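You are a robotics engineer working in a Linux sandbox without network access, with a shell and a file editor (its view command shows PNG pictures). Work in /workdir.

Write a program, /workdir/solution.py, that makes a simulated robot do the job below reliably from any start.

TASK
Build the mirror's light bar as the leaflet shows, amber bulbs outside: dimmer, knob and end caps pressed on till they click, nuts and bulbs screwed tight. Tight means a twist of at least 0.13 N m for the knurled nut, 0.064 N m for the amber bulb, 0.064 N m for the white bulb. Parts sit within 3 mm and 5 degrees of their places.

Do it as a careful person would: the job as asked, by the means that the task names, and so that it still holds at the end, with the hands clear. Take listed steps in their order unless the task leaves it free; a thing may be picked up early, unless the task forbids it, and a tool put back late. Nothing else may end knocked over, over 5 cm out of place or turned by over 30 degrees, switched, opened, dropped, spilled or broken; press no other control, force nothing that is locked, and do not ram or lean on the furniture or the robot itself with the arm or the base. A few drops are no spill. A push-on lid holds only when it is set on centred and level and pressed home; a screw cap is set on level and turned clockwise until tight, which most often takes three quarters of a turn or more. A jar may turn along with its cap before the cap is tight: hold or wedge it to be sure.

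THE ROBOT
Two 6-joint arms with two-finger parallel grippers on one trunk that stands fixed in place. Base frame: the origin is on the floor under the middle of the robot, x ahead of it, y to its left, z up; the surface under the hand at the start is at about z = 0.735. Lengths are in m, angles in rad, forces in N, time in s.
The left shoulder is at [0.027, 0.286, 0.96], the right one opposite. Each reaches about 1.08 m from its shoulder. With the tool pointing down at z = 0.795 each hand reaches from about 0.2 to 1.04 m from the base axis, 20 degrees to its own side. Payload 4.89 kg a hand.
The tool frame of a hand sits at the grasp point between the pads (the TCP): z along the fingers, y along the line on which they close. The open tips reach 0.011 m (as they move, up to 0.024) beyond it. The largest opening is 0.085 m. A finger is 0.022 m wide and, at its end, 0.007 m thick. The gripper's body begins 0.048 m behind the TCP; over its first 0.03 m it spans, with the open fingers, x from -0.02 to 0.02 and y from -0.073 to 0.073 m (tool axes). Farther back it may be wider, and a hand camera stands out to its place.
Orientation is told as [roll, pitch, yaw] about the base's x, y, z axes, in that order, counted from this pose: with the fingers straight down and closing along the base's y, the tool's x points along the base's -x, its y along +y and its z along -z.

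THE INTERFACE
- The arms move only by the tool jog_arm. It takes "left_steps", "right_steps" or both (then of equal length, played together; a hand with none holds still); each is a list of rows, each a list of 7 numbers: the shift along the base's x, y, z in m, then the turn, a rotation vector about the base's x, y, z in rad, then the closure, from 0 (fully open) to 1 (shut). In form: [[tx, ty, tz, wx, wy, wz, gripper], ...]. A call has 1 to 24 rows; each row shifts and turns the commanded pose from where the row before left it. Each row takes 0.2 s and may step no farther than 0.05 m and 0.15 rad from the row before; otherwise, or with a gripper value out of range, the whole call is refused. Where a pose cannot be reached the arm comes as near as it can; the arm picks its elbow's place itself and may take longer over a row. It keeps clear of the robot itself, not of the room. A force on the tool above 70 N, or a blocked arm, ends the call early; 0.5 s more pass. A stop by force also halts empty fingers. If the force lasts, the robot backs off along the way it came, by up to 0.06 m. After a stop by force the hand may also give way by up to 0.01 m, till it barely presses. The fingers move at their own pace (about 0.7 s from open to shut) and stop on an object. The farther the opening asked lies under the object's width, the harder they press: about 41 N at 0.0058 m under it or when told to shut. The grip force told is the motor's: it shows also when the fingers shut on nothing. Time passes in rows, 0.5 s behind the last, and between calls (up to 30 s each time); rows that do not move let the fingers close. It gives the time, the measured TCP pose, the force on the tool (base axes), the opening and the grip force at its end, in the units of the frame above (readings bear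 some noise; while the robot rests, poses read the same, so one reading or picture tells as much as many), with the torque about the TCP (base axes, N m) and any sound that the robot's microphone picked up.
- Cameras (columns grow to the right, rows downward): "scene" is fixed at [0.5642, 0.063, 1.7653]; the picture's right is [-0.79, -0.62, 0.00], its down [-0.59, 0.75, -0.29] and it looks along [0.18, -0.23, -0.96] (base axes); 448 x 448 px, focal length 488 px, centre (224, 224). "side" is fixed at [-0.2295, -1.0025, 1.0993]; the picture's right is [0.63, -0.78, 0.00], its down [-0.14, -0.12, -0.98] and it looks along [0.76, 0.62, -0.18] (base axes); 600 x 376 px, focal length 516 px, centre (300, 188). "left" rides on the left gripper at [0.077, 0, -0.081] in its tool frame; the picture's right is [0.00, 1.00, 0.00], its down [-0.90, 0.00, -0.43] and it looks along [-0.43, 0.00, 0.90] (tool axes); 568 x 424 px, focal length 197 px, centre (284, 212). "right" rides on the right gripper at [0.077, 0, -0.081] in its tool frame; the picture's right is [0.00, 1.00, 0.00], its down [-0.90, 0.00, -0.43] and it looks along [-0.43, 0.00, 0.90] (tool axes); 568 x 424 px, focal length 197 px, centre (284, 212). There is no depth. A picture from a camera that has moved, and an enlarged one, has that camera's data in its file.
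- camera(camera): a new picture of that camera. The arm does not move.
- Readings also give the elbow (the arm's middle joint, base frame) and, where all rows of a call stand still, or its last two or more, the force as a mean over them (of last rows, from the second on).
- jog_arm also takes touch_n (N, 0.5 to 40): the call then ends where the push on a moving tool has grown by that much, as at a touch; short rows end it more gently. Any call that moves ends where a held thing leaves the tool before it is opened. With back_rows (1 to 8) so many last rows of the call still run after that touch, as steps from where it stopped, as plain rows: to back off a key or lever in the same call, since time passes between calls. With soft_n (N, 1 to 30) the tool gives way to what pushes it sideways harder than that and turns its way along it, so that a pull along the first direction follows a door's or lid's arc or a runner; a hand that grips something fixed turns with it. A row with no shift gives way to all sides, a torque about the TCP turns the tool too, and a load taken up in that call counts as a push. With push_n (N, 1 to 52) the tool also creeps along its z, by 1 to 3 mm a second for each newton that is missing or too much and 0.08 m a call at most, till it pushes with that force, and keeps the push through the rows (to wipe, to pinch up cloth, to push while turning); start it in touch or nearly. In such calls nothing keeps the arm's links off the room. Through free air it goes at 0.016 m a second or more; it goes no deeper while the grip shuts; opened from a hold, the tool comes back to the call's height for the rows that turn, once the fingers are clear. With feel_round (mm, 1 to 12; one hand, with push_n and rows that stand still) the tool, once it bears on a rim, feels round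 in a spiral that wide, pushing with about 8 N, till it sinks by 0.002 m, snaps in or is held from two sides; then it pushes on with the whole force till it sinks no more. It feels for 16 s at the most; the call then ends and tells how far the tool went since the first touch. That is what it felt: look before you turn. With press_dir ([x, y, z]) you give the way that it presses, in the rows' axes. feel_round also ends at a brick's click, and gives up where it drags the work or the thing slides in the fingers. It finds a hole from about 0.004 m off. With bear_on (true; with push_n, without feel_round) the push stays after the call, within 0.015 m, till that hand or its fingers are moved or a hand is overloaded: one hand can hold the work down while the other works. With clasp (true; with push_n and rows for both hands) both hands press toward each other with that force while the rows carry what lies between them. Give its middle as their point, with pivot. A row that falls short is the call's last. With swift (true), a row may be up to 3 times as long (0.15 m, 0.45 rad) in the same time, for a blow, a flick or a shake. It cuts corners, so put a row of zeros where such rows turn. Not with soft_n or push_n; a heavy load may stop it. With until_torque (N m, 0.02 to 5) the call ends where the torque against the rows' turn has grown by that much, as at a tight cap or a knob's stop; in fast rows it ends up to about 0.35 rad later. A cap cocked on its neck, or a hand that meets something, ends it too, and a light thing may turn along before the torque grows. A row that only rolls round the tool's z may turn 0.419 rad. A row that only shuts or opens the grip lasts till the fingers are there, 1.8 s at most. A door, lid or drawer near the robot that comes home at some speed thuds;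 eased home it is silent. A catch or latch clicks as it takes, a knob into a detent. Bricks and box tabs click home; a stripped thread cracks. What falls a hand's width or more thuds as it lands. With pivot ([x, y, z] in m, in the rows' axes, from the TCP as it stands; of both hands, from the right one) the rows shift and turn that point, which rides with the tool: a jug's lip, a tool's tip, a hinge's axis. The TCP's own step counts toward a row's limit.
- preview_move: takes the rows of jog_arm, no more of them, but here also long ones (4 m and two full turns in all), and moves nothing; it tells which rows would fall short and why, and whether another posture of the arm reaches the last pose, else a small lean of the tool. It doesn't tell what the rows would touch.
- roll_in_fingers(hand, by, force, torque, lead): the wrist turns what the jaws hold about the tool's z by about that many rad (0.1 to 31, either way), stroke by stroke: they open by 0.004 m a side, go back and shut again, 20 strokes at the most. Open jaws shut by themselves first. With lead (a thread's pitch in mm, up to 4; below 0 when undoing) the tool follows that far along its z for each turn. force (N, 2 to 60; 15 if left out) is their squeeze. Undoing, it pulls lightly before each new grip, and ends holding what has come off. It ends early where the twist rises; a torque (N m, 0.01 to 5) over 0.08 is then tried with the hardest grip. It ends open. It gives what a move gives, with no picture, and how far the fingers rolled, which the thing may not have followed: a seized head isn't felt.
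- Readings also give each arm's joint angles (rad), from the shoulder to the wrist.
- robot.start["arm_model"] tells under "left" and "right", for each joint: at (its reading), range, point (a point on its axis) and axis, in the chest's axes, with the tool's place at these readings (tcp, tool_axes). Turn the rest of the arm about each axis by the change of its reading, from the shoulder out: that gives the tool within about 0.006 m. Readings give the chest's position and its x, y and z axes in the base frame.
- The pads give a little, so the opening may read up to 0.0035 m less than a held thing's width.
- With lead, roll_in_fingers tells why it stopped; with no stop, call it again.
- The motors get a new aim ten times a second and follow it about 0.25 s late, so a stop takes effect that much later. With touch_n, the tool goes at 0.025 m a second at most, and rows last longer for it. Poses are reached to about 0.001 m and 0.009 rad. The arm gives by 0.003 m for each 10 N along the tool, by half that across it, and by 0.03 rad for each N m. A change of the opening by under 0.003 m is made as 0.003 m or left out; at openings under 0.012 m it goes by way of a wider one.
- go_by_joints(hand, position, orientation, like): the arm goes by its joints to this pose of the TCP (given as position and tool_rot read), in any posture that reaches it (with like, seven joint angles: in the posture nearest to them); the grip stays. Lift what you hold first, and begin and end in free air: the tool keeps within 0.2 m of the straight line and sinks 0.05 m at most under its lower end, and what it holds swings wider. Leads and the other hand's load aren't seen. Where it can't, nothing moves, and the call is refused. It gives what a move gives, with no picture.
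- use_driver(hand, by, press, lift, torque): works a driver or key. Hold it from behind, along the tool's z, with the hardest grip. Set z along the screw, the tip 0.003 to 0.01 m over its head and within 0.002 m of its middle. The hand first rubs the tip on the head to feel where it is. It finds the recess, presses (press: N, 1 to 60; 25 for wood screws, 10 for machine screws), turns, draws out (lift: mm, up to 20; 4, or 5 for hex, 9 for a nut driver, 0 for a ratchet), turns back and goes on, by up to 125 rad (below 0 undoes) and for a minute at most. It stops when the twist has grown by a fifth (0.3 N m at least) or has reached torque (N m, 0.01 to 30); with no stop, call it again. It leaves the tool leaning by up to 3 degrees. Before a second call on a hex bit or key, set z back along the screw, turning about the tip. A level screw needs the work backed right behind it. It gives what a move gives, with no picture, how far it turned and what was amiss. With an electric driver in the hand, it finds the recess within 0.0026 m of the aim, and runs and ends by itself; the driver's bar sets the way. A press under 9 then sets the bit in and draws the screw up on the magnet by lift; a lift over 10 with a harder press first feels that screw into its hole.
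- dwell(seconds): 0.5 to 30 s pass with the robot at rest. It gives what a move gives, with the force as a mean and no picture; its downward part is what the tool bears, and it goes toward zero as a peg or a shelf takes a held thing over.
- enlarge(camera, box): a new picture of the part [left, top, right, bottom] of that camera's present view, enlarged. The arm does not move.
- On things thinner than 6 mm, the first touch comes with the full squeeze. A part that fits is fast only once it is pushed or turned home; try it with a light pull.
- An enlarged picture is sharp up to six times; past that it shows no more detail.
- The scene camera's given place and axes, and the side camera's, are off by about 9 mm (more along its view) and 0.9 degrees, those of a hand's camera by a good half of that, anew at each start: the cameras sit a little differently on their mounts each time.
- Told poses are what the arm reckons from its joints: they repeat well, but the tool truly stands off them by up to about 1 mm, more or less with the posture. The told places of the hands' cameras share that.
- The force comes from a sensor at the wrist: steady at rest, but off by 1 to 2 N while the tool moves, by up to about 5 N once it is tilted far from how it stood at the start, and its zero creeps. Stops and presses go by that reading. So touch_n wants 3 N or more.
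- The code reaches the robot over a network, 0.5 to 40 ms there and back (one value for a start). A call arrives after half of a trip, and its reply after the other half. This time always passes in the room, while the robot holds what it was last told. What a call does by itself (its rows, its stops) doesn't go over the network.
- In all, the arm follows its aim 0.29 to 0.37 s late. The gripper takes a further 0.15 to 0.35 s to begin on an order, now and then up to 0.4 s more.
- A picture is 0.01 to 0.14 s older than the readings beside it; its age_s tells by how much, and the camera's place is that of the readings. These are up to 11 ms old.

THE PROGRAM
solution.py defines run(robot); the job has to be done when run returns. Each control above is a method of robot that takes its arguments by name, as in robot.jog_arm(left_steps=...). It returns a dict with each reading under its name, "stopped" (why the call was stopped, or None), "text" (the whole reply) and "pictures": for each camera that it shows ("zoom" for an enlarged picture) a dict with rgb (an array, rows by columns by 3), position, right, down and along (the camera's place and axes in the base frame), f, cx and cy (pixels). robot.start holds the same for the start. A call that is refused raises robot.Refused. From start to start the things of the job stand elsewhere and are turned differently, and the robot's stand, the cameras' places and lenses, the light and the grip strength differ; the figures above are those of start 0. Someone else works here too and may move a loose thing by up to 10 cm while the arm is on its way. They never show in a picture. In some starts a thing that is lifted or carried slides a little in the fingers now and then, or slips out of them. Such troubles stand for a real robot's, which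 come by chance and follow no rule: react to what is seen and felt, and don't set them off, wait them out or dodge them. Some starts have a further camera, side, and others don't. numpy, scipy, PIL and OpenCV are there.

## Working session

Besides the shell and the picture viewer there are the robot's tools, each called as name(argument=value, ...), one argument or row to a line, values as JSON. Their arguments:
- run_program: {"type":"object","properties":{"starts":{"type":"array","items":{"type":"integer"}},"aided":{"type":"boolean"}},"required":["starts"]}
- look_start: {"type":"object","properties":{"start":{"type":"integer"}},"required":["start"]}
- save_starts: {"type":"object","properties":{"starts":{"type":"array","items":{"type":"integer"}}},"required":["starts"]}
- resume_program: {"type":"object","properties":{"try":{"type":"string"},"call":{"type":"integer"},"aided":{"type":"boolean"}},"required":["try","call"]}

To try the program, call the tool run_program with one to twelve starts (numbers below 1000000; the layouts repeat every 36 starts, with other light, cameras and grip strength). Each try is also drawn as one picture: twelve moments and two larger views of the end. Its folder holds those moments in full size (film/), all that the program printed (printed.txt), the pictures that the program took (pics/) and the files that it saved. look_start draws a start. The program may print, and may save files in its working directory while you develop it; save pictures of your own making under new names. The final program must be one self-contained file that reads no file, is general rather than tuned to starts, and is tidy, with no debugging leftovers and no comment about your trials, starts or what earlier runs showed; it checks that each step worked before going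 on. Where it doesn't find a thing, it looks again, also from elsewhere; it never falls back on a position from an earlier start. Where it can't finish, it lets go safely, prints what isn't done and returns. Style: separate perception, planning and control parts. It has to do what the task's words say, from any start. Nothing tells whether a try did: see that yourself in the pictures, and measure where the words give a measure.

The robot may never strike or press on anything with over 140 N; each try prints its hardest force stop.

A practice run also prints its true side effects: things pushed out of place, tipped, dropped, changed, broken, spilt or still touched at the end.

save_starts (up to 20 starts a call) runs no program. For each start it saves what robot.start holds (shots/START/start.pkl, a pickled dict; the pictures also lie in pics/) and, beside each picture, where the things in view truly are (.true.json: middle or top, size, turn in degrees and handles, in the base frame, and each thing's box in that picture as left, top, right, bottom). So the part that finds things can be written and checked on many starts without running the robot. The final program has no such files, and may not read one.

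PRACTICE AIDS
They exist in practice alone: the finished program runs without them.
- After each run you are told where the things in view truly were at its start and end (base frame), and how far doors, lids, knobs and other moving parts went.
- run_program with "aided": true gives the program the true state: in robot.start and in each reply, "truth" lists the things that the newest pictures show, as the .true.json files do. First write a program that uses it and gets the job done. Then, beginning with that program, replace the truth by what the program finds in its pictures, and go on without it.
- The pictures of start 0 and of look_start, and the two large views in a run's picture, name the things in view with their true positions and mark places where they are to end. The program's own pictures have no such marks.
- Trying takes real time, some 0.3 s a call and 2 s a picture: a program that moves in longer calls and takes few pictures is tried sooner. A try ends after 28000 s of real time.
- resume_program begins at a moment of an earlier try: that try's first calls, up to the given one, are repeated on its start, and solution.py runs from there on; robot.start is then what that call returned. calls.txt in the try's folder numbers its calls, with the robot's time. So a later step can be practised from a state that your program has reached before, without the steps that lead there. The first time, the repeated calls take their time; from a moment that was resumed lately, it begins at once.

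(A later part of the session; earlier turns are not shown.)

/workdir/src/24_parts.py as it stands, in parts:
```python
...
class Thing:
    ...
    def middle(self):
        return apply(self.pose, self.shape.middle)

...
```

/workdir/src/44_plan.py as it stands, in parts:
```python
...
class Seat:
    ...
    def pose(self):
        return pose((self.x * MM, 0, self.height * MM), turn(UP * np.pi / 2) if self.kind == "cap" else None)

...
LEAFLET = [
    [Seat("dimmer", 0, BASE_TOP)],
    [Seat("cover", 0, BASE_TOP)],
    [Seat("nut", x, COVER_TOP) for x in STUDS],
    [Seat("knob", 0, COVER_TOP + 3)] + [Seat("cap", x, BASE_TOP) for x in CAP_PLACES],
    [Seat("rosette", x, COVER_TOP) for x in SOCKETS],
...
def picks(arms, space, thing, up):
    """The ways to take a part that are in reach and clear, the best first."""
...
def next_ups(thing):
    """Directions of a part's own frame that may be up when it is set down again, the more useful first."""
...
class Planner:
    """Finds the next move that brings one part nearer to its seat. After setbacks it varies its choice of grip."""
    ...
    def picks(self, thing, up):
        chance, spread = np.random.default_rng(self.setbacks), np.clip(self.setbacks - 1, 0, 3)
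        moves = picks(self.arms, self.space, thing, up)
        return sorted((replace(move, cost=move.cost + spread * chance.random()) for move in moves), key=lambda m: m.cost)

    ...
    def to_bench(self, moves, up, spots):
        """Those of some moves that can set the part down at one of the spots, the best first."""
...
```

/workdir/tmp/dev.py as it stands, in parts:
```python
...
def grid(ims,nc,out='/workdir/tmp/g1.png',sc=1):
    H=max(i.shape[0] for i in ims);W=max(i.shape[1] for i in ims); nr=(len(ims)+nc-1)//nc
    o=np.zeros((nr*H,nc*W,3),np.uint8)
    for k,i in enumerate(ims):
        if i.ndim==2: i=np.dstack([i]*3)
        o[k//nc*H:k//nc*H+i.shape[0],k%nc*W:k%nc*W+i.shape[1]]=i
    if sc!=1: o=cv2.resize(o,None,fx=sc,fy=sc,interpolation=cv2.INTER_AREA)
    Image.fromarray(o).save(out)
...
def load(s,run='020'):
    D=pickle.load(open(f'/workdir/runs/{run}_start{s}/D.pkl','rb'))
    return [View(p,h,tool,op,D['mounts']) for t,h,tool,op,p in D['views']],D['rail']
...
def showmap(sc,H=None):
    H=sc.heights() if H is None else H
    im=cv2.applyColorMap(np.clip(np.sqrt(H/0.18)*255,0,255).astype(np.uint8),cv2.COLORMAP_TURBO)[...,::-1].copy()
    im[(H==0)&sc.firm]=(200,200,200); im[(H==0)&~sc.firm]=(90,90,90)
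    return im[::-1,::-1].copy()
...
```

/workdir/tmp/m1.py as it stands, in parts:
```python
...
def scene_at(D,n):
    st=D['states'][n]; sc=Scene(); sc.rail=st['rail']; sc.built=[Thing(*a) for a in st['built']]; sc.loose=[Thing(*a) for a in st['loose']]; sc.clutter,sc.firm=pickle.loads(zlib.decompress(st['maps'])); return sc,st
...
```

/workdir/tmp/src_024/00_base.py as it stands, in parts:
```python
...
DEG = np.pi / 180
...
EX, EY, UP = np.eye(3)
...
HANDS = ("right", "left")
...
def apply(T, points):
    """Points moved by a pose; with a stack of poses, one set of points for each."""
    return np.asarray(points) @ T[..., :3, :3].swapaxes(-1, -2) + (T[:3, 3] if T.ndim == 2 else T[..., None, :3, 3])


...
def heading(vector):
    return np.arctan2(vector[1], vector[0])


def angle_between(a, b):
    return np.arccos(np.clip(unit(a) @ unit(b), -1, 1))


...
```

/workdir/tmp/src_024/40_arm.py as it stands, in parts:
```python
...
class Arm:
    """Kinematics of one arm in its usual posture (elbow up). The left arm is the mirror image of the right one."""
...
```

```bash
cd /workdir && cat src/80_fitter.py src/90_main.py src/28_scene.py; cat tmp/p5.py tmp/ed.py tmp/trace.py tmp/sum.sh tmp/lg.sh
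```

```text
class Fitter:
    """Carries out the planned moves."""

    def __init__(self, hands, scene, lookout):
        self.hands, self.scene, self.lookout = hands, scene, lookout
        self.arms = {name: hand.arm for name, hand in hands.items()}

    def carry_out(self, move):
        """Gives whether the move filled its seat. It is left undone if a closer look calls for another plan."""
        hand, thing = self.hands[move.hand], move.thing
        planned = thing.pose
        hand.set_opening(move.opening)
        self.lookout.confirm(hand, thing, planned @ move.grasp)
        if gap(planned, thing.pose) > 0.003 or np.linalg.norm(turn_vector(thing.pose @ inverse(planned))) > 0.15:
            return False
        self.reach_for(hand, move, self.lookout.space())
        if move.pulled:
            self.pull(hand, move)
            return False
        hand.grip(move)
        self.scene.loose.remove(thing)
        if move.seat:
            self.fit(hand, move)
        else:
            hand.rise(HOVER)
            self.set_down(hand, move.goal)
        return bool(move.seat)

    def reach_for(self, hand, move, space):
        """Bring the open fingers down around a part."""
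        tool = move.thing.pose @ move.grasp
        hand.travel(shifted(tool, (0.025 if move.pulled else HOVER) * way_out(tool)), space)
        if hand.feel_to(tool) and gap(hand.tool, tool) > 0.002:
            raise Setback(f"something keeps the fingers from the {move.thing.kind}")

    def pull(self, hand, move):
        stop = hand.line(move.goal @ move.grasp, 0.005, touch_n=20)
        hand.rise(0.025)
        move.thing.pose = shifted(move.goal, -0.01 * unit((move.goal - move.thing.pose)[:3, 3]))  # the fingers' play in the holes
        if stop:
            raise Setback(f"the {move.thing.kind} is stuck on the bench")

    def set_down(self, hand, goal):
        move, tool = hand.move, goal @ inverse(hand.held)
        hand.travel(shifted(tool, HOVER * UP), self.lookout.space())
        self.lookout.follow_held(hand, hand.look())
        tool = goal @ inverse(hand.held)
        hand.line(shifted(tool, 0.015 * UP))
        hand.feel_to(shifted(tool, -0.004 * UP))
        if hand.tool[2, 3] - tool[2, 3] > 0.007:
            raise Setback(f"the place for the {move.thing.kind} is taken")
        self.scene.loose.append(replace(move.thing, pose=goal))
        hand.release(move.width + 0.007)
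        hand.rise(HOVER)

    def fit(self, hand, move):
        """Bring the gripped part home on its seat, let go, and check it."""
        seat, fitting = move.seat, move.seat.fitting
        on_rail = inverse(self.scene.rail) @ move.goal
        hand.link.clicked = False
        if seat.carries(self.scene.rail, move.thing):
            hand.push(fitting.force)
        elif not any(self.insert(hand, seat, on_rail) for _ in range(3)):
            raise Setback(f"{seat} does not go on")
        if fitting.clicks:
            self.press_home(hand, Thing(seat.kind, self.scene.rail @ on_rail))
        if fitting.lead:
            hand = self.screw(hand, seat)
        hand.release(max(move.width + 0.007, hand.asked))
        hand.rise(HOVER)
        self.lookout.check_seat(hand, seat, on_rail)

    def insert(self, hand, seat, on_rail):
        """Lift the held part, sight its seat and lower it onto that. Gives whether the seat has caught it."""
        fitting, link = seat.fitting, hand.link
        clear = COVER_HEIGHT if seat.kind == "cap" else fitting.entry
        aside = 0.002 * outward(self.scene.rail, seat) * (seat.kind == "cap")  # clear of the cover's end

        def tool_at(height):
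            """The tool's pose when the part is so many mm above its seat."""
            return shifted(self.scene.rail @ on_rail @ inverse(hand.held), height * MM * UP)

        def caught():
            return link.clicked or hand.tool[2, 3] < tool_at(fitting.caught)[2, 3]

        hand.rise(HOVER)
        self.lookout.sight_seat(hand, seat, tool_at(clear + 12))
        hand.travel(shifted(tool_at(clear + 12), aside), self.lookout.space())
        self.lookout.follow_held(hand, hand.look())
        hand.line(shifted(tool_at(clear + 5), aside))
        if seat.kind == "cap":
            hand.feel_to(shifted(tool_at(fitting.entry + 6), aside))
            hand.line(tool_at(fitting.entry + 4))
        link.clicked = False
        hand.feel_to(tool_at(fitting.thread - 3))
        for search in ({}, {"feel_round": 3 if fitting.clicks else 5}, {}):
            if not caught():
                hand.push(fitting.force, **search)
        return caught()

    def press_home(self, hand, part):
        """Press a part till it clicks: by the grip or, if that is too weak, with the finger tips on its top."""
        if not hand.link.clicked:
            hand.push(26)
        hand.release(hand.move.width + 0.007)
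        if hand.link.clicked:
            return
        opening, top = 0.014, apply(part.pose, part.shape.solids[0].points)[:, 2].max()
        tool = pose(np.r_[hand.tool[:2, 3], top + finger_reach(opening)], hand.tool[:3, :3])
        hand.line(shifted(tool, 0.014 * UP))
        hand.set_opening(opening)
        if not hand.feel_to(shifted(tool, -0.004 * UP)):
            raise Setback(f"the {part.kind} is not felt on its seat")
        hand.push(42)
        hand.rise(0.01)

    def screw(self, hand, seat):
        """Screw a part tight, with a new grip if the hand is not on its axis. Gives the hand that did it."""
        tool, part = hand.tool, Thing(seat.kind, shifted(self.scene.rail @ seat.pose, seat.fitting.thread * MM * UP))
        if angle_between(tool[:3, 2], -UP) > 2 * DEG or np.hypot(*hand.held[:2, 3]) > 0.0015:
            hand.release(hand.move.width + 0.007)
            hand.rise(HOVER)
            move = screwing_grip(self.arms, self.lookout.space(), part)
            space = Space(self.scene.heights(added=[part]))
            if move.hand != hand.name:
                hand.park(space)
            hand = self.hands[move.hand]
            hand.set_opening(move.opening)
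            self.reach_for(hand, move, space)
            hand.grip(move)
        hand.screw(seat.fitting)
        return hand

    def clear_hands(self):
        """Put down what a hand still holds, and take both hands out of the way."""
        for hand in self.hands.values():
            if hand.move:
                hand.rise(HOVER)
                self.put_away(hand)
            elif hand.tool[2, 3] < TABLE + 0.16:
                hand.release(hand.opening + 0.01)
                hand.rise(HOVER)

    def put_away(self, hand):
        move = replace(hand.move, grasp=inverse(hand.held))
        planner = Planner(self.arms, self.scene, move.thing)
        spots = planner.spots(hand.tool[:2, 3])
        for up in (next_ups(move.thing)[-1], next_ups(move.thing)[0]):
            for found in planner.to_bench([move], up, spots):
                return self.set_down(hand, found.goal)
        raise Setback(f"there is no place to put down the {move.thing.kind}")


# ======================================================================================================================
# THE JOB
# ======================================================================================================================

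MOST_SETBACKS = 8
MOST_MOVES = 30


class Job:
    def __init__(self, robot):
        link = Link(robot)
        self.hands, self.scene = {name: Hand(link, name) for name in HANDS}, Scene()
        self.lookout = Lookout(self.hands, self.scene)
        self.fitter = Fitter(self.hands, self.scene, self.lookout)
        self.open_seats = [seat for step in LEAFLET for seat in step]
        self.in_doubt = True

    def advance(self, seats, setbacks):
        """Make one move toward filling some seats."""
        if self.in_doubt:
            self.fitter.clear_hands()
            self.lookout.survey([seat.kind for seat in self.open_seats], seats)
        self.in_doubt = True
        move = next_move(self.fitter.arms, self.scene, seats, setbacks)
        if move is None:
            raise Setback(f"no way is found to bring {seats[0]}")
        if self.fitter.carry_out(move):
            self.open_seats.remove(move.seat)
        self.in_doubt = False

    def do_step(self, step):
        """Fill the seats of one of the leaflet's steps. Gives whether that worked."""
        setbacks = 0
        for _ in range(MOST_MOVES):
            seats = [seat for seat in step if seat in self.open_seats]
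            if not seats or setbacks > MOST_SETBACKS:
                break
            try:
                self.advance(seats, setbacks)
            except Setback as setback:
                print(f"Setback: {setback}.")
                setbacks += 1
        return not any(seat in self.open_seats for seat in step)

    def finish(self):
        try:
            self.fitter.clear_hands()
            for hand in self.hands.values():
                hand.park(self.lookout.space())
        except Setback as setback:
            print(f"Setback: {setback}.")


def run(robot):
    job = Job(robot)
    all(job.do_step(step) for step in LEAFLET)
    job.finish()
    print("Not done: " + ", ".join(map(str, job.open_seats)) + "." if job.open_seats else "The light bar is built.")


def morph(image, operation, size):
    """Open or close a map with a disc of some cells across."""
    return cv2.morphologyEx(image.astype(np.uint8), operation, cv2.getStructuringElement(cv2.MORPH_ELLIPSE, (size, size))) > 0


def distance_to(cells):
    """For each cell of a map, how many cells away the nearest of some cells is."""
    return cv2.distanceTransform((~cells).astype(np.uint8), cv2.DIST_L2, 5)


def bare_bench(view, free):
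    """Pixels of the bench's colour in wide smooth stretches; tape, and known things outside a mask, join these up."""
    shade, tinted, tape = np.log(view.smooth + 10), view.tints["bare"] > 128, view.tints["tape"] > 128
    slope = np.hypot(cv2.Sobel(shade, -1, 1, 0), cv2.Sobel(shade, -1, 0, 1)).max(2) / 8
    even = morph(tinted & free & (slope < max(3.5 * np.median(np.r_[slope[tinted & free], 0]), 0.03)), cv2.MORPH_OPEN, 3)
    joining = morph(view.clear, cv2.MORPH_ERODE, 9) & ~free | morph(morph(tape, cv2.MORPH_OPEN, 3), cv2.MORPH_DILATE, 7)
    count, stretch = cv2.connectedComponents((even | joining).astype(np.uint8), connectivity=4)
    wide = np.bincount(stretch[even], minlength=count) > 0.04 * free.size
    return morph(wide[stretch], cv2.MORPH_DILATE, 11) & (tinted | tape) & free


def map_bench(views, solids):
    """Two maps: the heights of whatever stands on the bench besides some known solids, and where the bench is firm."""
    free = {view: morph(view.beside(solids), cv2.MORPH_ERODE, 7) for view in views}
    masks = {view: np.dstack([mask, bare_bench(view, mask)]).astype(np.uint8) for view, mask in free.items()}

    def tally(height, slant=np.inf):
        """For each cell, how many views show it, and how many of them show the bare bench there."""
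        counts = np.zeros((*BENCH.shape, 2), np.uint8)
        for view, mask in masks.items():
            eye = view.camera[:3, 3]
            steep = eye[0] - BENCH.xy[..., :1] < slant * (eye[2] - TABLE)
            counts += view.sample(mask, BENCH.pixels(view, TABLE + height), nearest=True) * steep
        return counts[..., 0], counts[..., 1]

    def covered(height):
        seen, bare = tally(height)
        return (seen > 0) & (bare < np.clip(0.3 * seen, 0.7, 1.5))

    def massive(cells):
        return binary_fill_holes(morph(morph(cells, cv2.MORPH_OPEN, 5), cv2.MORPH_CLOSE, 15))

    seen, bare = tally(0, slant=0.8)
    open_bench = morph(bare > 0.7 * np.maximum(seen, 1), cv2.MORPH_OPEN, 9)
    front = np.where(open_bench.any(0), open_bench.argmax(0), BENCH.shape[0])
    on_bench = np.arange(BENCH.shape[0])[:, None] >= grey_opening(front, size=121, mode="nearest") + 2
    marked = on_bench & covered(0)
    standing, heights = massive(marked), np.zeros(BENCH.shape, np.float32)
    for level in np.array([6, 12, 20, 30, 42, 56, 72, 90, 115, 145, 180]) * MM:
        heights[standing] = level
        standing &= massive(covered(level) & standing)
    widths = 2 * BENCH.cell * cv2.dilate(distance_to(heights == 0), np.ones((81, 81)))
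    heights = np.minimum(heights, 1.15 * widths)  # what stands firmly is hardly taller than it is wide
    return heights, on_bench & ~morph(marked, cv2.MORPH_CLOSE, 25)


class Scene:
    """What is known of the bench: the rail with the parts built on, the loose things and the clutter around them."""

    def __init__(self):
        self.rail = None
        self.built = []
        self.loose = []
        self.clutter = np.full(BENCH.shape, 0.11, np.float32)
        self.firm = np.zeros(BENCH.shape, bool)
        self.wary = True  # whether the clutter is taken to be as high as it could be, or only as high as is likely

    @property
    def assembly(self):
        """The rail and the built parts, whose poses are kept in the rail's frame."""
        if self.rail is None:
            return []
        return [Thing("rail", self.rail)] + [Thing(part.kind, self.rail @ part.pose) for part in self.built]

    @property
    def rail_shape(self):
        """The rail with the built parts. Those that sit with some play only hide it; their edges are not used."""
        solids = list(SHAPES["rail"].solids)
        for part in self.built:
            sunk = shifted(part.pose, -0.004 * UP) if part.kind == "sleeve" else part.pose  # the socket shows inside it
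            solids += part.shape.at(sunk, PLAIN if part.kind in ("cover", "rosette", "sleeve") else None)
        return Shape(solids, SHAPES["rail"].bores)

    def things(self, without=()):
        return self.assembly + [thing for thing in self.loose if thing not in without]

    def lacking(self, kinds):
        """Those of a list of kinds that the loose things don't supply."""
        return list((Counter(kinds) - Counter(thing.kind for thing in self.loose)).elements())

    def solids(self, without=()):
        return [solid for thing in self.things(without) for solid in thing.solids()]

    def heights(self, without=(), added=()):
        heights = self.clutter * (1 if self.wary else np.float32(0.62) * (self.clutter > 0.013))
        for solid in self.solids(without) + [solid for thing in added for solid in thing.solids()]:
            cells = BENCH.footprint(solid.points)
            tops = np.clip(solid.top(BENCH.xy[cells]), solid.points[:, 2].min(), solid.points[:, 2].max())
            heights[cells] = np.maximum(heights[cells], tops - TABLE)
        return heights
# p5.py RUN state: replay planning from a saved state to the end
exec(open('/workdir/tmp/m1.py').read()); exec(open('/workdir/tmp/p4.py').read().split("if 'p4.py'")[0].split('\n',1)[1])
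def replay(run,n,steps=7,dbg=True):
    D=pickle.load(open(f'/workdir/runs/{run}/D.pkl','rb')); n=n if n in D['states'] else min(k for k in D['states'] if k>=max(n,1)); sc,st=scene_at(D,n)
    s=int(run.split('start')[1]); z=pickle.load(open(f'/workdir/shots/{s%36}/start.pkl','rb')); arms={h:Arm(z,h) for h in HANDS}; out=[]; T0=time.time()
    for step in LEAFLET[:steps]:
        seats=[x for x in step if (x.kind,x.x) in st['open']]
        for k in range(14):
            if not seats: break
            m=next_move(arms,sc,seats,0)
            if m is None:
                out.append(f'FAIL{[x.kind for x in seats]}')
                if dbg: debug(arms,sc,seats)
                break
            th=m.thing; tp=th.pose@m.grasp; tq=m.goal@inverse(m.askew)@m.grasp
            tl=lambda T:f'{angle_between(T[:3,2],-UP)/DEG:.0f}'
            if m.cost>3 or not m.seat: out.append(th.kind[:3]+f':{m.hand[0].upper()}{m.cost:.1f}'+(f'({tl(tp)},{tl(tq)})' if tl(tp)+tl(tq)!='00' else '')+('n' if m.opening-m.width<0.01 else '')+('' if sc.wary else '!')+('skew' if np.linalg.norm(turn_vector(m.askew))>0.01 else '')+('' if m.seat else f'pull{gap(m.goal,th.pose):.2f}' if m.pulled else '>'))
            if m.seat: seats.remove(m.seat); sc.loose.remove(th); sc.built.append(Thing(th.kind,m.seat.pose))
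            else: th.pose=shifted(m.goal,-0.01*m.pulled*unit((m.goal-th.pose)[:3,3]))
    return f'{run} {n} {time.time()-T0:.0f}s '+' '.join(out)
if 'p5.py' in sys.argv[0]: print(replay(sys.argv[1],*map(int,sys.argv[2:])))
def sub(f,a,b):
    f='/workdir/src/'+f; s=open(f).read(); assert s.count(a)==1,(f,s.count(a),a); open(f,'w').write(s.replace(a,b))
def rep(f,start,end,b):
    """replace from start marker up to (not including) end marker"""
    f='/workdir/src/'+f; s=open(f).read(); assert s.count(start)==1,(f,s.count(start),start); i=s.index(start); j=s.index(end,i+1) if end else len(s); open(f,'w').write(s[:i]+b+s[j:])


import pickle, time
np.set_printoptions(precision=2,suppress=True,linewidth=170)
LOG=open('log.txt','w'); T0=time.time(); NC=[0]; REC=[]; JOB=[None]
def log(*a): print(f'[{NC[0]}]',*a,file=LOG,flush=True)
def _wrap(cls,name,before=None,after=None):
    f=getattr(cls,name) if not isinstance(cls,dict) else cls[name]
    def g(*a,**k):
        if before: before(*a,**k)
        r=f(*a,**k)
        if after: after(r,*a,**k)
        return r
    if isinstance(cls,dict): cls[name]=g
    else: setattr(cls,name,g)
def d6(A,B): return np.r_[(A[:3,3]-B[:3,3])/MM,turn_vector(A@inverse(B))/DEG].round(1)
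def _mv(r,link,control,**k):
    NC[0]+=1; rep=link.reply; h=k.get('hand') or ('left' if 'left_steps' in k else 'right')
    opt={a:b for a,b in k.items() if 'steps' not in a and a not in('hand','press_dir')}
    if r or opt or rep.get('heard'):
        log('   ',h[0],opt,'z',round((rep[h+'_position'][2]-TABLE)/MM,1),'F',np.round(rep[h+'_wrist_force'],1),'op',rep[h+'_opening'],rep.get('heard') or '',(r or '').replace('the force on the tool changed by as much as was asked','TOUCH').split('): ')[-1].split(';')[0],*[f'{a}={b}' for a,b in rep.items() if not a.startswith(('left','right','chest')) and a not in('t','text','stopped','pictures','heard','truth')])
_wrap(Link,'move',after=_mv)
def _lk(v,hand,*a,**k):
    NC[0]+=1; v.n=NC[0]; REC.append((v.n,v.hand,v.tool,v.opening,v.f,v.centre+.5))
_wrap(Hand,'look',after=_lk)
G=globals(); EV=[]
def _fh(r,view,kind,held):
    log('  held',kind,'fit',np.r_[r[1].x[:3]/MM,r[1].x[3:]/DEG].round(1),f'sup {r[1].support:.2f} n {r[1].count}','spread',np.r_[r[1].spread[:3]/MM,r[1].spread[3:]/DEG].round(1)); EV.append(('held',view.n,kind,held))
_wrap(G,'fit_held',after=_fh)
LASTFIT=[None]
_wrap(G,'fit_on_bench',after=lambda r,*a,**k: LASTFIT.__setitem__(0,r[1]))
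def _fr(r,lo,views,screens=()):
    f=LASTFIT[0]; log('  rail',r,(f.x[:3]/MM).round(1),round(f.x[5]/DEG,2),f'sup {f.support:.2f} n {f.count}',(f.spread[:2]/MM).round(2)); EV.append(('rail',views[-1].n,lo.scene.rail,[(t.kind,t.pose) for t in lo.scene.built]))
_wrap(Lookout,'follow_rail',after=_fr)
INS=[False]
def _rp(r,views,guess,*a,**k):
    if len(views)==1: log('  part',guess.kind,d6(r.pose,guess.pose),f'merit {r.merit:.2f} sup {LASTFIT[0] and LASTFIT[0].support:.2f}'); EV.append(('part',views[0].n,guess.kind,guess.pose,r.pose))
_wrap(G,'refit_part',after=_rp)
_wrap(G,'find_on_axis',after=lambda r,views,kind,place,*a: log('  seated?',d6(r.pose,place),f'{r.merit:.2f}'))
def _co(f,m):
    tl=lambda T:f'{angle_between(T[:3,2],-UP)/DEG:.0f}'
    log(f'MOVE {time.time()-T0:.0f}s {m.thing.kind} {m.hand} at {m.thing.middle[:2].round(3).tolist()} tilt {tl(m.thing.pose@m.grasp)},{tl(m.goal@m.grasp)} cost {m.cost:.1f} ->',m.seat or ('pull' if m.pulled else m.goal[:2,3].round(3).tolist()))
_wrap(Fitter,'carry_out',before=_co)
_wrap(Hand,'grip',before=lambda h,m: log('  grip err',d6(h.tool,m.thing.pose@m.grasp)),after=lambda r,h,m: log('  opening',round((h.opening-m.width)/MM,1),'force',h.reading('grasp_force')))
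def _ft(r,h,goal): log('    feel err',d6(h.tool,goal))
_wrap(Hand,'feel_to',after=_ft)
_wrap(Hand,'push',after=lambda r,h,*a,**k: log('    eased z',round((h.tool[2,3]-TABLE)/MM,1),h.reading('wrist_force').round(1)))
_wrap(Fitter,'insert',after=lambda r,f,h,seat,goal: log('  inserted',r,d6(h.tool@h.held,f.scene.rail@goal)))
_wrap(G,'find_stray',after=lambda r,v,k,*a: log('  STRAY',k,r and (r.middle.round(4).tolist(),r.pose[:3,2].round(2).tolist(),round(float(r.merit),2))))

def _sv(r,lo,wanted,seats):
    sc=lo.scene; log(f'SURVEY {time.time()-T0:.0f}s',sc.rail[:2,3].round(4).tolist(),round(heading(sc.rail[:,0])/DEG,1),len(wanted),len(sc.loose)-1,' '.join(f'{t.kind[:3]}:{t.merit:.2f}' for t in sc.loose))
_wrap(Lookout,'survey',after=_sv)
def _dump():
    j=JOB[0]; pickle.dump(dict(rec=REC,ev=EV,mounts=j.hands['left'].link.mounts,states=STATES),open('D.pkl','wb'))
STATES={}
def _adv(j,seats,setbacks):
    sc=j.scene; JOB[0]=j
    if not any(h.move for h in j.hands.values()):
        STATES[NC[0]]=dict(rail=sc.rail,built=[(t.kind,t.pose) for t in sc.built],loose=[(t.kind,t.pose,t.merit,t.evidence) for t in sc.loose],maps=MAPS(sc),open=[(s.kind,s.x) for s in j.open_seats],asked={n:h.asked for n,h in j.hands.items()},doubt=j.in_doubt)
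    _dump()
import zlib
_MC={}
def MAPS(sc):
    if id(sc.firm) not in _MC: _MC[id(sc.firm)]=(sc.firm,zlib.compress(pickle.dumps((sc.clutter,sc.firm))))
    return _MC[id(sc.firm)][1]
_wrap(Job,'advance',before=_adv)
_S=Setback.__init__
def _si(self,*a): _S(self,*a); log('SETBACK',*a)
Setback.__init__=_si
_run=run
def run(robot):
    if RESUME:
        st=pickle.loads(zlib.decompress(bytes.fromhex(RESUME))); robot.start.setdefault('arm_model',st['start']['arm_model']); robot.start.setdefault('chest position',st['start']['chest position']); NC[0]=st['n']
        def init(r,j,robot):
            sc=j.scene; sc.rail=st['rail']; sc.built=[Thing(*a) for a in st['built']]; sc.loose=[Thing(*a) for a in st['loose']]; sc.clutter,sc.firm=pickle.loads(zlib.decompress(st['maps']))
            j.open_seats=[s for s in j.open_seats if (s.kind,s.x) in st['open']]; j.in_doubt=st['doubt']; j.lookout.calibrated=True
            for n,h in j.hands.items(): h.asked=st['asked'][n]
            h.link.mounts.update(st['mounts'])
        _wrap(Job,'__init__',after=init)
    try: _run(robot)
    finally:
        if JOB[0]: _dump()
        log(f'END {time.time()-T0:.0f}s')
#!/bin/bash
# anomalies only
for d in /workdir/runs/$1_start*; do n=$(basename $d); echo "== $n"; /workdir/tmp/lg.sh $n | grep -E "SETBACK|SURVEY|END|inserted False|feel_round|pop|thud|crack|rail False|STRAY|push_n.: 42|{} " | cut -c1-${2:-130}; done
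#!/bin/bash
# lg.sh run [from] [to]
sed -e "s/{'touch_n': 4.0}/t/" -e "s/{'by'.*}/roll/" -e 's/  */ /g' -e 's/-0\. /0 /g' -e 's/\[ /[/g' /workdir/runs/$1/log.txt | awk -F'[][]' -v a=${2:-0} -v b=${3:-99999} '$2>=a && $2<=b' | cut -c1-190
```

```bash
cd /workdir && cat tmp/p4.py tmp/p1.py; sed -n 1,40p tmp/m1.py; python3 tmp/p5.py 025_start16 190 2; tmp/lg.sh 025_start16 0 330 | grep -E "MOVE|SETBACK|SURVEY"
```

```text
exec(open('/workdir/tmp/dev.py').read())
def debug(arms,sc,seats):
    for sc.wary in (True,False):
      for thing,seat in pairings(sc,seats):
        cl=copy.copy(sc); cl.loose=[o for o in sc.loose if o is thing or o.kind in('rack','cover')]
        P=Planner(arms,cl,thing); m=P.toward(seat)
        print(sc.wary,thing.kind,thing.middle.round(3),seat,'picks',[len(P.picks(thing,up)) for up in next_ups(thing)],'seat free',bool(Planner(arms,sc,thing).to_seat(Thing(seat.kind,sc.rail@seat.pose),seat)),'cleared',m and (round(m.cost,1),m.hand,m.seat,m.goal[:2,3].round(3)))
        if m:
            L=headroom(arms,m)
            for o in sc.loose:
                sk=apply(o.pose,o.shape.skin)
                if o not in cl.loose and np.any(sk[:,2]>L[BENCH.index(sk)]):
                    Q=Planner(arms,sc,o); print('    blocker',o.kind,o.middle.round(3),len(Q.picks(o,next_ups(o)[-1])),len(Q.spots((0.66,o.middle[1]),L<TABLE+0.06)),bool(Q.aside(L<TABLE+0.06)))
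if 'p4.py' in sys.argv[0]:
  s=int(sys.argv[1])
  views,sc=load3(s); sc.clutter,sc.firm=pickle.load(open('tmp/maps.pkl','rb'))[s]
  for t in sc.loose: t.pose=right_way_up(views,t,sc.solids([t])).pose
  st=pickle.load(open(f'shots/{s}/start.pkl','rb')); arms={h:Arm(st,h) for h in HANDS}
  for step in LEAFLET:
    seats=list(step)
    while seats:
        m=next_move(arms,sc,seats,0)
        if m is None: debug(arms,sc,seats); sys.exit()
        if m.seat: seats.remove(m.seat); sc.loose.remove(m.thing); sc.built.append(Thing(m.thing.kind,m.seat.pose))
        else: m.thing.pose=m.goal
exec(open('/workdir/tmp/dev.py').read())
def job(s):
    views,sc=load3(s); sc.clutter,sc.firm=pickle.load(open('tmp/maps.pkl','rb'))[s]
    for t in sc.loose: t.pose=right_way_up(views,t,sc.solids([t])).pose
    del views
    st=pickle.load(open(f'shots/{s}/start.pkl','rb')); arms={h:Arm(st,h) for h in HANDS}; out=[]; T0=time.time()
    for step in LEAFLET:
        seats=list(step)
        for k in range(14):
            if not seats: break
            m=next_move(arms,sc,seats,0)
            if m is None: out.append(f'FAIL{[x.kind for x in seats]}'); break
            th=m.thing; tp=th.pose@m.grasp; tq=m.goal@m.grasp
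            tl=lambda T:f'{angle_between(T[:3,2],-UP)/DEG:.0f}'
            if m.cost>3 or not m.seat: out.append(th.kind[:3]+f':{m.hand[0].upper()}{m.cost:.1f}'+(f'({tl(tp)},{tl(tq)})' if tl(tp)+tl(tq)!='00' else '')+('n' if m.opening-m.width<0.01 else '')+(f'skew{np.linalg.norm(turn_vector(m.askew))/DEG:.0f}' if m.opening==FULL_OPENING else '')+('' if m.seat else f'pull{gap(m.goal,th.pose):.2f}' if m.pulled else '>'))
            if m.seat: seats.remove(m.seat); sc.loose.remove(th); sc.built.append(Thing(th.kind,m.seat.pose))
            else: th.pose=m.goal
    return f'{s} {time.time()-T0:.0f}s '+' '.join(out)
import multiprocessing as mp
cv2.setNumThreads(1)
for r in mp.Pool(2).imap(job,list(map(int,sys.argv[1:])) or SET): print(r,flush=True)
# m1.py RUN state_n [views...]: height map of a state + some views
exec(open('/workdir/tmp/dev.py').read())
import zlib
def scene_at(D,n):
    st=D['states'][n]; sc=Scene(); sc.rail=st['rail']; sc.built=[Thing(*a) for a in st['built']]; sc.loose=[Thing(*a) for a in st['loose']]; sc.clutter,sc.firm=pickle.loads(zlib.decompress(st['maps'])); return sc,st
if __name__=='__main__' and 'm1.py' in sys.argv[0]:
    D,view=loadrun(sys.argv[1]); print(list(D['states'])); print([r[0] for r in D['rec']][:40])
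    sc,st=scene_at(D,int(sys.argv[2]))
    ims=[showmap(sc)]+[view(int(n)).rgb for n in sys.argv[3:]]
    grid(ims,2,sc=0.9)
True cover [ 0.992 -0.091  0.748] the cover at +0 mm picks [19] seat free True cleared None
False cover [ 0.992 -0.091  0.748] the cover at +0 mm picks [19] seat free True cleared None
025_start16 190 4s FAIL['cover']
[39] SURVEY 120s [0.8549, -0.0599] 90.0 19 19 cov:0.83 rac:0.96 sle:0.99 sle:0.99 sle:0.99 kno:0.98 cap:0.97 sle:0.97 nut:0.90 whi:0.88 nut:0.85 ros:0.79 dim:0.78 cap:0.77 ros:0.76 ros:0.75 
[39] MOVE 121s dimmer right at [0.716, -0.274] tilt 45,45 cost 3.5 -> [0.742, -0.094]
[53] MOVE 138s dimmer right at [0.742, -0.094] tilt 0,0 cost 0.1 -> the dimmer at +0 mm
[79] MOVE 178s knob right at [0.948, -0.076] tilt 12,12 cost 0.8 -> [0.728, -0.096]
[92] MOVE 192s sleeve right at [0.966, -0.206] tilt 12,12 cost 0.2 -> [0.69, -0.326]
[105] MOVE 205s cover right at [1.041, -0.093] tilt 25,25 cost -2.6 -> pull
[112] MOVE 212s cap right at [0.926, -0.284] tilt 0,0 cost 0.3 -> [0.696, -0.52]
[125] MOVE 224s cover right at [1.001, -0.094] tilt 25,25 cost -2.5 -> pull
[129] SETBACK there is no place to look from
[169] SURVEY 289s [0.8539, -0.063] 90.2 18 18 cov:0.84 rac:0.94 sle:0.99 sle:0.99 sle:0.96 sle:0.95 nut:0.90 whi:0.90 nut:0.89 cap:0.87 kno:0.80 cap:0.78 ros:0.77 ros:0.77 whi:0.75 ros:0.75 
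[169] MOVE 289s cover right at [1.012, -0.093] tilt 35,35 cost -0.9 -> pull
[176] MOVE 304s sleeve right at [0.956, -0.366] tilt 12,12 cost 0.1 -> [0.734, -0.26]
[190] SETBACK no way is found to bring the cover at +0 mm
[232] SURVEY 380s [0.8539, -0.063] 90.2 18 18 cov:0.87 rac:0.95 sle:0.99 sle:0.94 sle:0.92 sle:0.88 nut:0.88 whi:0.86 nut:0.86 kno:0.85 cap:0.81 ros:0.76 ros:0.74 ros:0.74 ros:0.73 whi:0.73 
[232] MOVE 380s cover right at [0.999, -0.093] tilt 25,25 cost 4.4 -> the cover at +0 mm
[249] MOVE 403s nut right at [0.775, -0.315] tilt 0,0 cost 0.1 -> the nut at -95 mm
[269] MOVE 494s nut right at [0.791, -0.188] tilt 0,0 cost 1.1 -> the nut at +95 mm
[288] MOVE 592s knob right at [0.729, -0.095] tilt 0,0 cost 0.2 -> the knob at +0 mm
[309] MOVE 616s cap left at [0.663, 0.273] tilt 0,0 cost 6.2 -> [0.686, 0.06]
[314] MOVE 622s cap right at [0.664, 0.273] tilt 45,45 cost 4.5 -> [0.686, 0.046]
[330] MOVE 637s cap left at [0.686, 0.046] tilt 0,0 cost 0.8 -> the cap at +198 mm
```

```bash
cd /workdir && cat > tmp/p6.py <<'E'
exec(open('/workdir/tmp/m1.py').read())
run='025_start16'
D=pickle.load(open(f'/workdir/runs/{run}/D.pkl','rb')); print(list(D['states']))
z=pickle.load(open(f'/workdir/shots/16/start.pkl','rb')); arms={h:Arm(z,h) for h in HANDS}
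for n in (190,232):
  n=min(k for k in D['states'] if k>=n)
  sc,st=scene_at(D,n)
  for t in sc.loose:
    if t.kind=='cover':
        P=Planner(arms,sc,t); ms=P.picks(t,UP)
        print(n,t.middle,heading(t.pose[:,0])/DEG)
        print([(m.hand[0],round(m.cost,1),round(angle_between((t.pose@m.grasp)[:3,2],-UP)/DEG),round(m.grasp[0,3]*1000)) for m in ms])
  print([(t.kind[:3],t.middle[:2].round(3).tolist()) for t in sc.loose if t.middle[0]>0.88])
E
python3 tmp/p6.py
```

```text
[0, 53, 79, 92, 105, 112, 125, 129, 176, 190, 249, 269, 288, 309, 314, 330, 393, 407, 420, 444, 462, 479, 497, 516, 533, 552, 569, 586, 614, 641, 670]
190 [ 0.9921 -0.0915  0.7482] 84.7685951170702
[('r', np.float64(2.4), 45, -50), ('r', np.float64(2.5), 45, -50), ('r', np.float64(2.5), 53, -32), ('r', np.float64(2.7), 53, -52), ('r', np.float64(2.7), 37, -68), ('r', np.float64(2.8), 37, -68), ('r', np.float64(2.8), 45, -70), ('r', np.float64(2.9), 45, -70), ('r', np.float64(3.1), 53, -72), ('r', np.float64(3.3), 37, -88), ('r', np.float64(3.4), 37, -88), ('r', np.float64(3.5), 45, -90), ('r', np.float64(3.5), 45, -90), ('r', np.float64(3.8), 53, -92), ('r', np.float64(4.3), 37, -108), ('r', np.float64(4.3), 37, -108), ('r', np.float64(4.5), 45, -110), ('r', np.float64(4.5), 45, -110), ('r', np.float64(7.0), 53, -112)]
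[('cov', [0.992, -0.091]), ('whi', [0.981, 0.314]), ('amb', [0.904, 0.192])]
[('whi', [0.981, 0.314]), ('amb', [0.904, 0.191])]
```

```bash
cd /workdir && cat > tmp/p6.py <<'E'
exec(open('/workdir/tmp/m1.py').read())
run='024_start11'
D=pickle.load(open(f'/workdir/runs/{run}/D.pkl','rb')); print(list(D['states']))
z=pickle.load(open(f'/workdir/shots/11/start.pkl','rb')); arms={h:Arm(z,h) for h in HANDS}
n=min(k for k in D['states'] if k>=287)
sc,st=scene_at(D,n)
seat=LEAFLET[3][0]
for t in sc.loose:
    if t.kind=='knob':
        P=Planner(arms,sc,t)
        print(t.pose.round(3), next_ups(t))
        spots=P.spots((0.66, apply(sc.rail, seat.pose[:3, 3])[1] / 3)); print(np.round(spots,3))
        for up in next_ups(t):
            ms=P.picks(t,up)
            print([(m.hand[0],round(float(m.cost),1),round(angle_between((t.pose@m.grasp)[:3,2],-UP)/DEG),round(angle_between(m.grasp[:3,2],-UP)/DEG)) for m in ms])
            tb=P.to_bench(ms[:150],up,spots); print(len(tb),[(round(float(m.cost),1),m.goal[:2,3].round(2).tolist()) for m in tb[:8]])
grid([showmap(sc)],1,sc=1)
E
python3 tmp/p6.py; tmp/lg.sh 024_start11 240 400 | grep -E "MOVE|SETBACK|SURVEY"
```

```text
[0, 54, 78, 96, 115, 134, 137, 139, 142, 145, 148, 161, 185, 209, 219, 274, 287, 344, 359, 381, 398, 415, 432, 449, 466, 483, 500, 517, 546, 573, 597]
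[[ 1.    -0.003 -0.     0.616]
 [-0.003 -1.     0.    -0.165]
 [-0.    -0.    -1.     0.751]
 [ 0.     0.     0.     1.   ]] [array([0., 1., 0.]), array([-0., -1., -0.])]
[[ 0.578 -0.166]
 [ 0.618 -0.064]
 [ 0.608 -0.12 ]
 [ 0.86  -0.042]
 [ 0.854 -0.176]
 [ 0.794 -0.034]
 [ 0.786 -0.176]
 [ 0.9   -0.006]]
[('r', 0.2, 0, 180), ('l', 0.2, 0, 180), ('r', 0.3, 12, 168), ('l', 0.3, 12, 168), ('r', 0.3, 0, 180), ('r', 0.4, 12, 168), ('l', 0.5, 0, 180), ('l', 0.5, 12, 168), ('r', 0.6, 25, 155), ('l', 0.6, 25, 155), ('l', 0.6, 12, 168), ('r', 0.7, 12, 168), ('r', 0.7, 12, 168), ('r', 0.8, 25, 155), ('l', 0.8, 25, 155), ('r', 0.9, 25, 155), ('l', 0.9, 25, 155), ('l', 0.9, 12, 168), ('r', 1.0, 37, 143), ('l', 1.0, 37, 143), ('r', 1.1, 25, 155), ('l', 1.1, 25, 155), ('r', 1.3, 37, 143), ('l', 1.3, 37, 143), ('l', 1.4, 45, 135), ('r', 1.4, 45, 135), ('r', 1.6, 45, 135), ('l', 1.6, 45, 135), ('r', 1.8, 53, 127), ('l', 2.1, 53, 127), ('r', 2.2, 53, 127), ('l', 2.4, 53, 127)]
0 []
[('r', 0.2, 0, 180), ('l', 0.2, 0, 180), ('l', 0.3, 12, 168), ('r', 0.3, 12, 168), ('r', 0.3, 0, 180), ('r', 0.4, 12, 168), ('l', 0.5, 0, 180), ('l', 0.5, 12, 168), ('r', 0.6, 12, 168), ('l', 0.6, 12, 168), ('r', 0.7, 25, 155), ('r', 0.7, 25, 155), ('r', 0.8, 12, 168), ('l', 0.9, 12, 168), ('r', 0.9, 25, 155), ('r', 0.9, 25, 155), ('l', 1.1, 25, 155), ('r', 1.1, 37, 143), ('r', 1.1, 37, 143), ('l', 1.4, 25, 155), ('l', 1.4, 25, 155), ('r', 1.4, 45, 135), ('r', 1.5, 45, 135), ('l', 1.7, 25, 155), ('r', 1.9, 53, 127), ('r', 2.2, 53, 127)]
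0 []
[261] SURVEY 1188s [0.7071, -0.287] 90.3 13 13 rac:0.88 sle:0.93 sle:0.91 sle:0.87 whi:0.87 ros:0.81 ros:0.81 whi:0.78 ros:0.78 ros:0.77 amb:0.74 sle:0.63 kno:0.61 amb:0.54
[261] MOVE 1192s rosette right at [0.624, -0.107] tilt 0,0 cost 0.0 -> [0.806, -0.106]
[274] MOVE 1213s rosette right at [0.557, -0.248] tilt 0,0 cost 0.0 -> [0.806, -0.248]
[287] SETBACK no way is found to bring the knob at +0 mm
[330] SURVEY 1298s [0.707, -0.2873] 90.3 13 13 rac:0.81 sle:0.93 ros:0.90 sle:0.90 sle:0.84 ros:0.83 whi:0.81 ros:0.79 whi:0.79 ros:0.76 amb:0.72 kno:0.66 amb:0.63 sle:0.61
[330] MOVE 1306s knob right at [0.616, -0.165] tilt 53,37 cost 10.0 -> [0.614, -0.138]
[344] MOVE 1329s knob left at [0.614, -0.13] tilt 37,53 cost 5.3 -> [0.614, -0.13]
[359] MOVE 1349s knob right at [0.614, -0.13] tilt 0,0 cost 0.1 -> the knob at +0 mm
[381] MOVE 1372s rosette right at [0.807, -0.248] tilt 0,0 cost 0.1 -> the rosette at -48 mm
[398] MOVE 1391s rosette right at [0.608, -0.55] tilt 0,0 cost 0.1 -> the rosette at -142 mm
```

```bash
cd /workdir && tmp/lg.sh 025_start16 53 79; tmp/lg.sh 025_start0 0 70 | grep -A22 "the dimmer at"; tmp/lg.sh 025_start16 330 393
```

```text
[53] MOVE 138s dimmer right at [0.742, -0.094] tilt 0,0 cost 0.1 -> the dimmer at +0 mm
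[56] part dimmer [-0.3 0.5 -0.1 0 0. -0.1] merit 0.57 sup 0.81
[58] r t z 27.3 F [0.4 0.6 0.2] op 0.044 
[58] feel err [0.4 -0.1 0.1 -0.1 0.2 0.2]
[58] grip err [0.4 -0.1 0.1 -0.1 0.2 0.2]
[59] opening 0.0 force 26.0
[62] held dimmer fit [-0.7 0 0.6 0.1 -0.5 -0.1] sup 0.66 n 73 spread [0.5 0.2 0.8 0.5 1.8 0.4]
[62] rail True [0.3 -0.1 0 ] 0.11 sup 0.96 n 404 [0.11 0.18]
[64] held dimmer fit [-0.9 0. 0.7 0.1 0.7 -0.1] sup 0.54 n 60 spread [0.5 0.1 0.5 0.4 0.8 0.4]
[66] r t z 49.2 F [0.4 0.5 0.6] op 0.03 TOUCH stopped in row 4 (right hand)=the force on the tool changed by as much as was asked; the commanded pose now lies on the row's line, as far along
[66] feel err [0.4 -0.1 9.8 -0.1 -0.4 -0.1]
[67] r {'push_n': 11} z 47.3 F [-1.5 -0.2 9.6] op 0.03 
[69] eased z 47.3 [0.6 0.4 3.8]
[70] r {'push_n': 11, 'feel_round': 3} z 45.7 F [3. 2. 7.7] op 0.03 the right tool went since the first touch=[-0.0011, -0.0028, -0.0015]
[71] eased z 45.8 [3.6 2.3 3.7]
[71] inserted True [-0.7 -2.6 3.4 0.4 -0.7 0.6]
[72] r {'push_n': 26} z 41.8 F [-2. -0.7 24.5] op 0.03 snap 
[75] eased z 42.0 [1.7 2.3 1.1]
[79] rail True [-1.4 -0.3 0. ] 0.03 sup 0.94 n 572 [0.05 0.29]
[79] seated? [0.1 -0.6 -0.2 0.1 0. 0.2] 0.78
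[79] MOVE 178s knob right at [0.948, -0.076] tilt 12,12 cost 0.8 -> [0.728, -0.096]
[54] MOVE 142s dimmer right at [0.712, -0.2] tilt 0,0 cost 0.0 -> the dimmer at +0 mm
[57] part dimmer [0.6 -0.4 0. 0. 0 -0.3] merit 0.46 sup 0.68
[59] r t z 27.5 F [-0.2 0.1 0.1] op 0.0435 
[59] feel err [0.2 0.1 0.2 -0.1 0.3 -0.2]
[59] grip err [0.2 0.1 0.2 -0.1 0.3 -0.2]
[60] opening -0.1 force 40.6
[63] held dimmer fit [-0.6 0.2 0.1 0. 0.5 0. ] sup 0.72 n 86 spread [0.3 0.2 0.5 0.5 0.9 0.4]
[63] rail True [0 0.2 0.1] -0.04 sup 0.85 n 339 [0.11 0.15]
[65] held dimmer fit [-0.8 0.2 0.2 0. 0.5 0. ] sup 0.62 n 74 spread [0.4 0.1 0.4 0.4 0.6 0.4]
[67] r t z 48.3 F [0.2 -0.4 1. ] op 0.0299 TOUCH stopped in row 5 (right hand)=the force on the tool changed by as much as was asked; the commanded pose now lies on the row's line, as far al
[67] feel err [0.5 0 8.7 -0.1 -0.5 0. ]
[68] r {'push_n': 11} z 47.4 F [-3.2 -0.4 10.3] op 0.0299 
[70] eased z 47.4 [-0.9 -0.1 2.8]
[330] MOVE 637s cap left at [0.686, 0.046] tilt 0,0 cost 0.8 -> the cap at +198 mm
[334] part cap [-0.2 0.4 -0.1 0 0 0.3] merit 0.62 sup 0.88
[336] l t z 25.6 F [-0.5 -0.1 0.6] op 0.0725 
[336] feel err [0.3 0.5 0.7 -0.2 0.1 0.3]
[336] grip err [0.3 0.5 0.7 -0.2 0.1 0.3]
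[337] opening 0.0 force 25.3
[340] held cap fit [1.9 -0.1 1.9 0.2 -3.5 -0.2] sup 0.93 n 93 spread [1.3 0.4 1.4 0.5 2.6 0.4]
[340] rail True [-0.1 -0.6 0.2] 0.06 sup 0.94 n 120 [0.56 0.12]
[342] held cap fit [-0.3 -0.1 0.3 0 -0.2 0. ] sup 0.94 n 93 spread [1.2 0.4 1.4 0.5 2.5 0.4]
[344] l t z 60.4 F [0. -0.4 0.3] op 0.058 
[344] feel err [0.1 0 0.5 0. 0. -0.4]
[346] l t z 56.0 F [0. 0.1 1.1] op 0.058 TOUCH stopped in row 3 (left hand)=the force on the tool changed by as much as was asked; the commanded pose now lies on the row's line, as far along
[346] feel err [0.4 0.7 16.1 0 -0.1 0 ]
[347] l {'push_n': 11} z 55.6 F [-2.3 3.9 10.7] op 0.058 
[349] eased z 55.8 [-0.5 3. 2.9]
[350] l {'push_n': 11, 'feel_round': 3} z 55.6 F [2.7 2.2 5.8] op 0.058 the left tool went since the first touch=[-0.0006, -0.0029, -0.0002]
[352] eased z 55.7 [-0.1 2.9 3. ]
[353] l {'push_n': 11} z 55.2 F [0.9 3. 11.1] op 0.058 
[355] eased z 55.5 [0.6 2.4 2.9]
[355] inserted False [-0.7 -2.9 12.6 -0.1 -0.2 0.3]
[358] held cap fit [-0.4 -0.1 0.3 0.1 -0.5 0 ] sup 0.95 n 94 spread [1.2 0.4 1.4 0.5 2.4 0.4]
[358] rail False [-0.3 -1.7 0 ] 0.05 sup 0.25 n 32 [1.5 0.36]
[360] held cap fit [-0.3 -0.1 0.3 0 -0.2 0. ] sup 0.95 n 94 spread [1.2 0.4 1.4 0.5 2.4 0.4]
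[360] rail True [2.5 -4.7 0.1] 0.84 sup 0.93 n 250 [0.19 0.14]
[362] held cap fit [-0.4 -0.1 0.3 0. -0.6 0 ] sup 0.92 n 90 spread [1.2 0.4 1.4 0.5 2.4 0.4]
[364] l t z 60.2 F [0.3 -0.2 0.4] op 0.058 
[364] feel err [0.3 0.1 0.3 -0.1 -0.2 -0.2]
[366] l t z 55.9 F [0.4 -0.3 0.2] op 0.058 TOUCH stopped in row 3 (left hand)=the force on the tool changed by as much as was asked; the commanded pose now lies on the row's line, as far alo
[366] feel err [-0.3 1. 16. -0.1 0.2 0.1]
[367] l {'push_n': 11} z 55.2 F [-2.8 4.3 11.5] op 0.058 
[369] eased z 55.4 [-0.9 3.1 3.3]
[370] l {'push_n': 11, 'feel_round': 3} z 55.3 F [1.4 4.3 7.1] op 0.058 the left tool went since the first touch=[0.0024, -0.0015, -0.0002]
[371] eased z 55.3 [-0.1 3. 3.6]
[372] l {'push_n': 11} z 55.0 F [-1.7 3.7 10.4] op 0.058 
[374] eased z 55.3 [0.2 2.7 3.4]
[374] inserted False [2.5 -1.1 12.4 0 -0.1 -0.3]
[377] held cap fit [-0.5 -0.1 0.4 0. -1.1 -0.1] sup 0.96 n 95 spread [1.2 0.4 1.4 0.5 2.3 0.4]
[377] rail True [1.2 -3.2 0 ] -0.19 sup 0.91 n 115 [0.54 0.12]
[379] held cap fit [-0.4 -0.1 0.4 0. -1. 0. ] sup 0.88 n 87 spread [1.2 0.4 1.4 0.5 2.4 0.4]
[381] l t z 59.5 F [-0.2 0.2 0.7] op 0.058 
[381] feel err [-0.4 -0.4 -0.2 -0.1 -0.3 -0.3]
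[383] l t z 55.6 F [-0.1 1.4 1.8] op 0.058 TOUCH stopped in row 3 (left hand)=the force on the tool changed by as much as was asked; the commanded pose now lies on the row's line, as far alo
[383] feel err [0.6 0.1 15.9 0. 0.2 -0.1]
[384] l {'push_n': 11} z 55.3 F [-3.1 2. 11.8] op 0.058 
[386] eased z 55.4 [-0.1 0.8 3.6]
[387] l {'push_n': 11, 'feel_round': 3} z 44.8 F [-0.2 1.1 1.1] op 0.058 snap it sank and bears again, or is held from two sides the left tool went since the first touch=[-0.0015, 0.0014, -0
[387] eased z 44.8 [-0.2 1.1 1.1]
[387] inserted True [-0.8 0.3 2.1 -2. 0 0.2]
[391] rail False [-0.7 -1. 0. ] -0.07 sup 0.97 n 39 [1.69 0.34]
[391] seated? [1. 1.6 2.8 -0.3 0.2 0 ] 0.82
[393] rail True [0. -0.9 0. ] -0.03 sup 0.86 n 227 [0.24 0.26]
[393] seated? [0.1 0 -0.3 -0.1 0.2 0.1] 0.81
[393] MOVE 735s cap right at [0.706, -0.529] tilt 0,0 cost 6.2 -> [0.742, -0.08]
```

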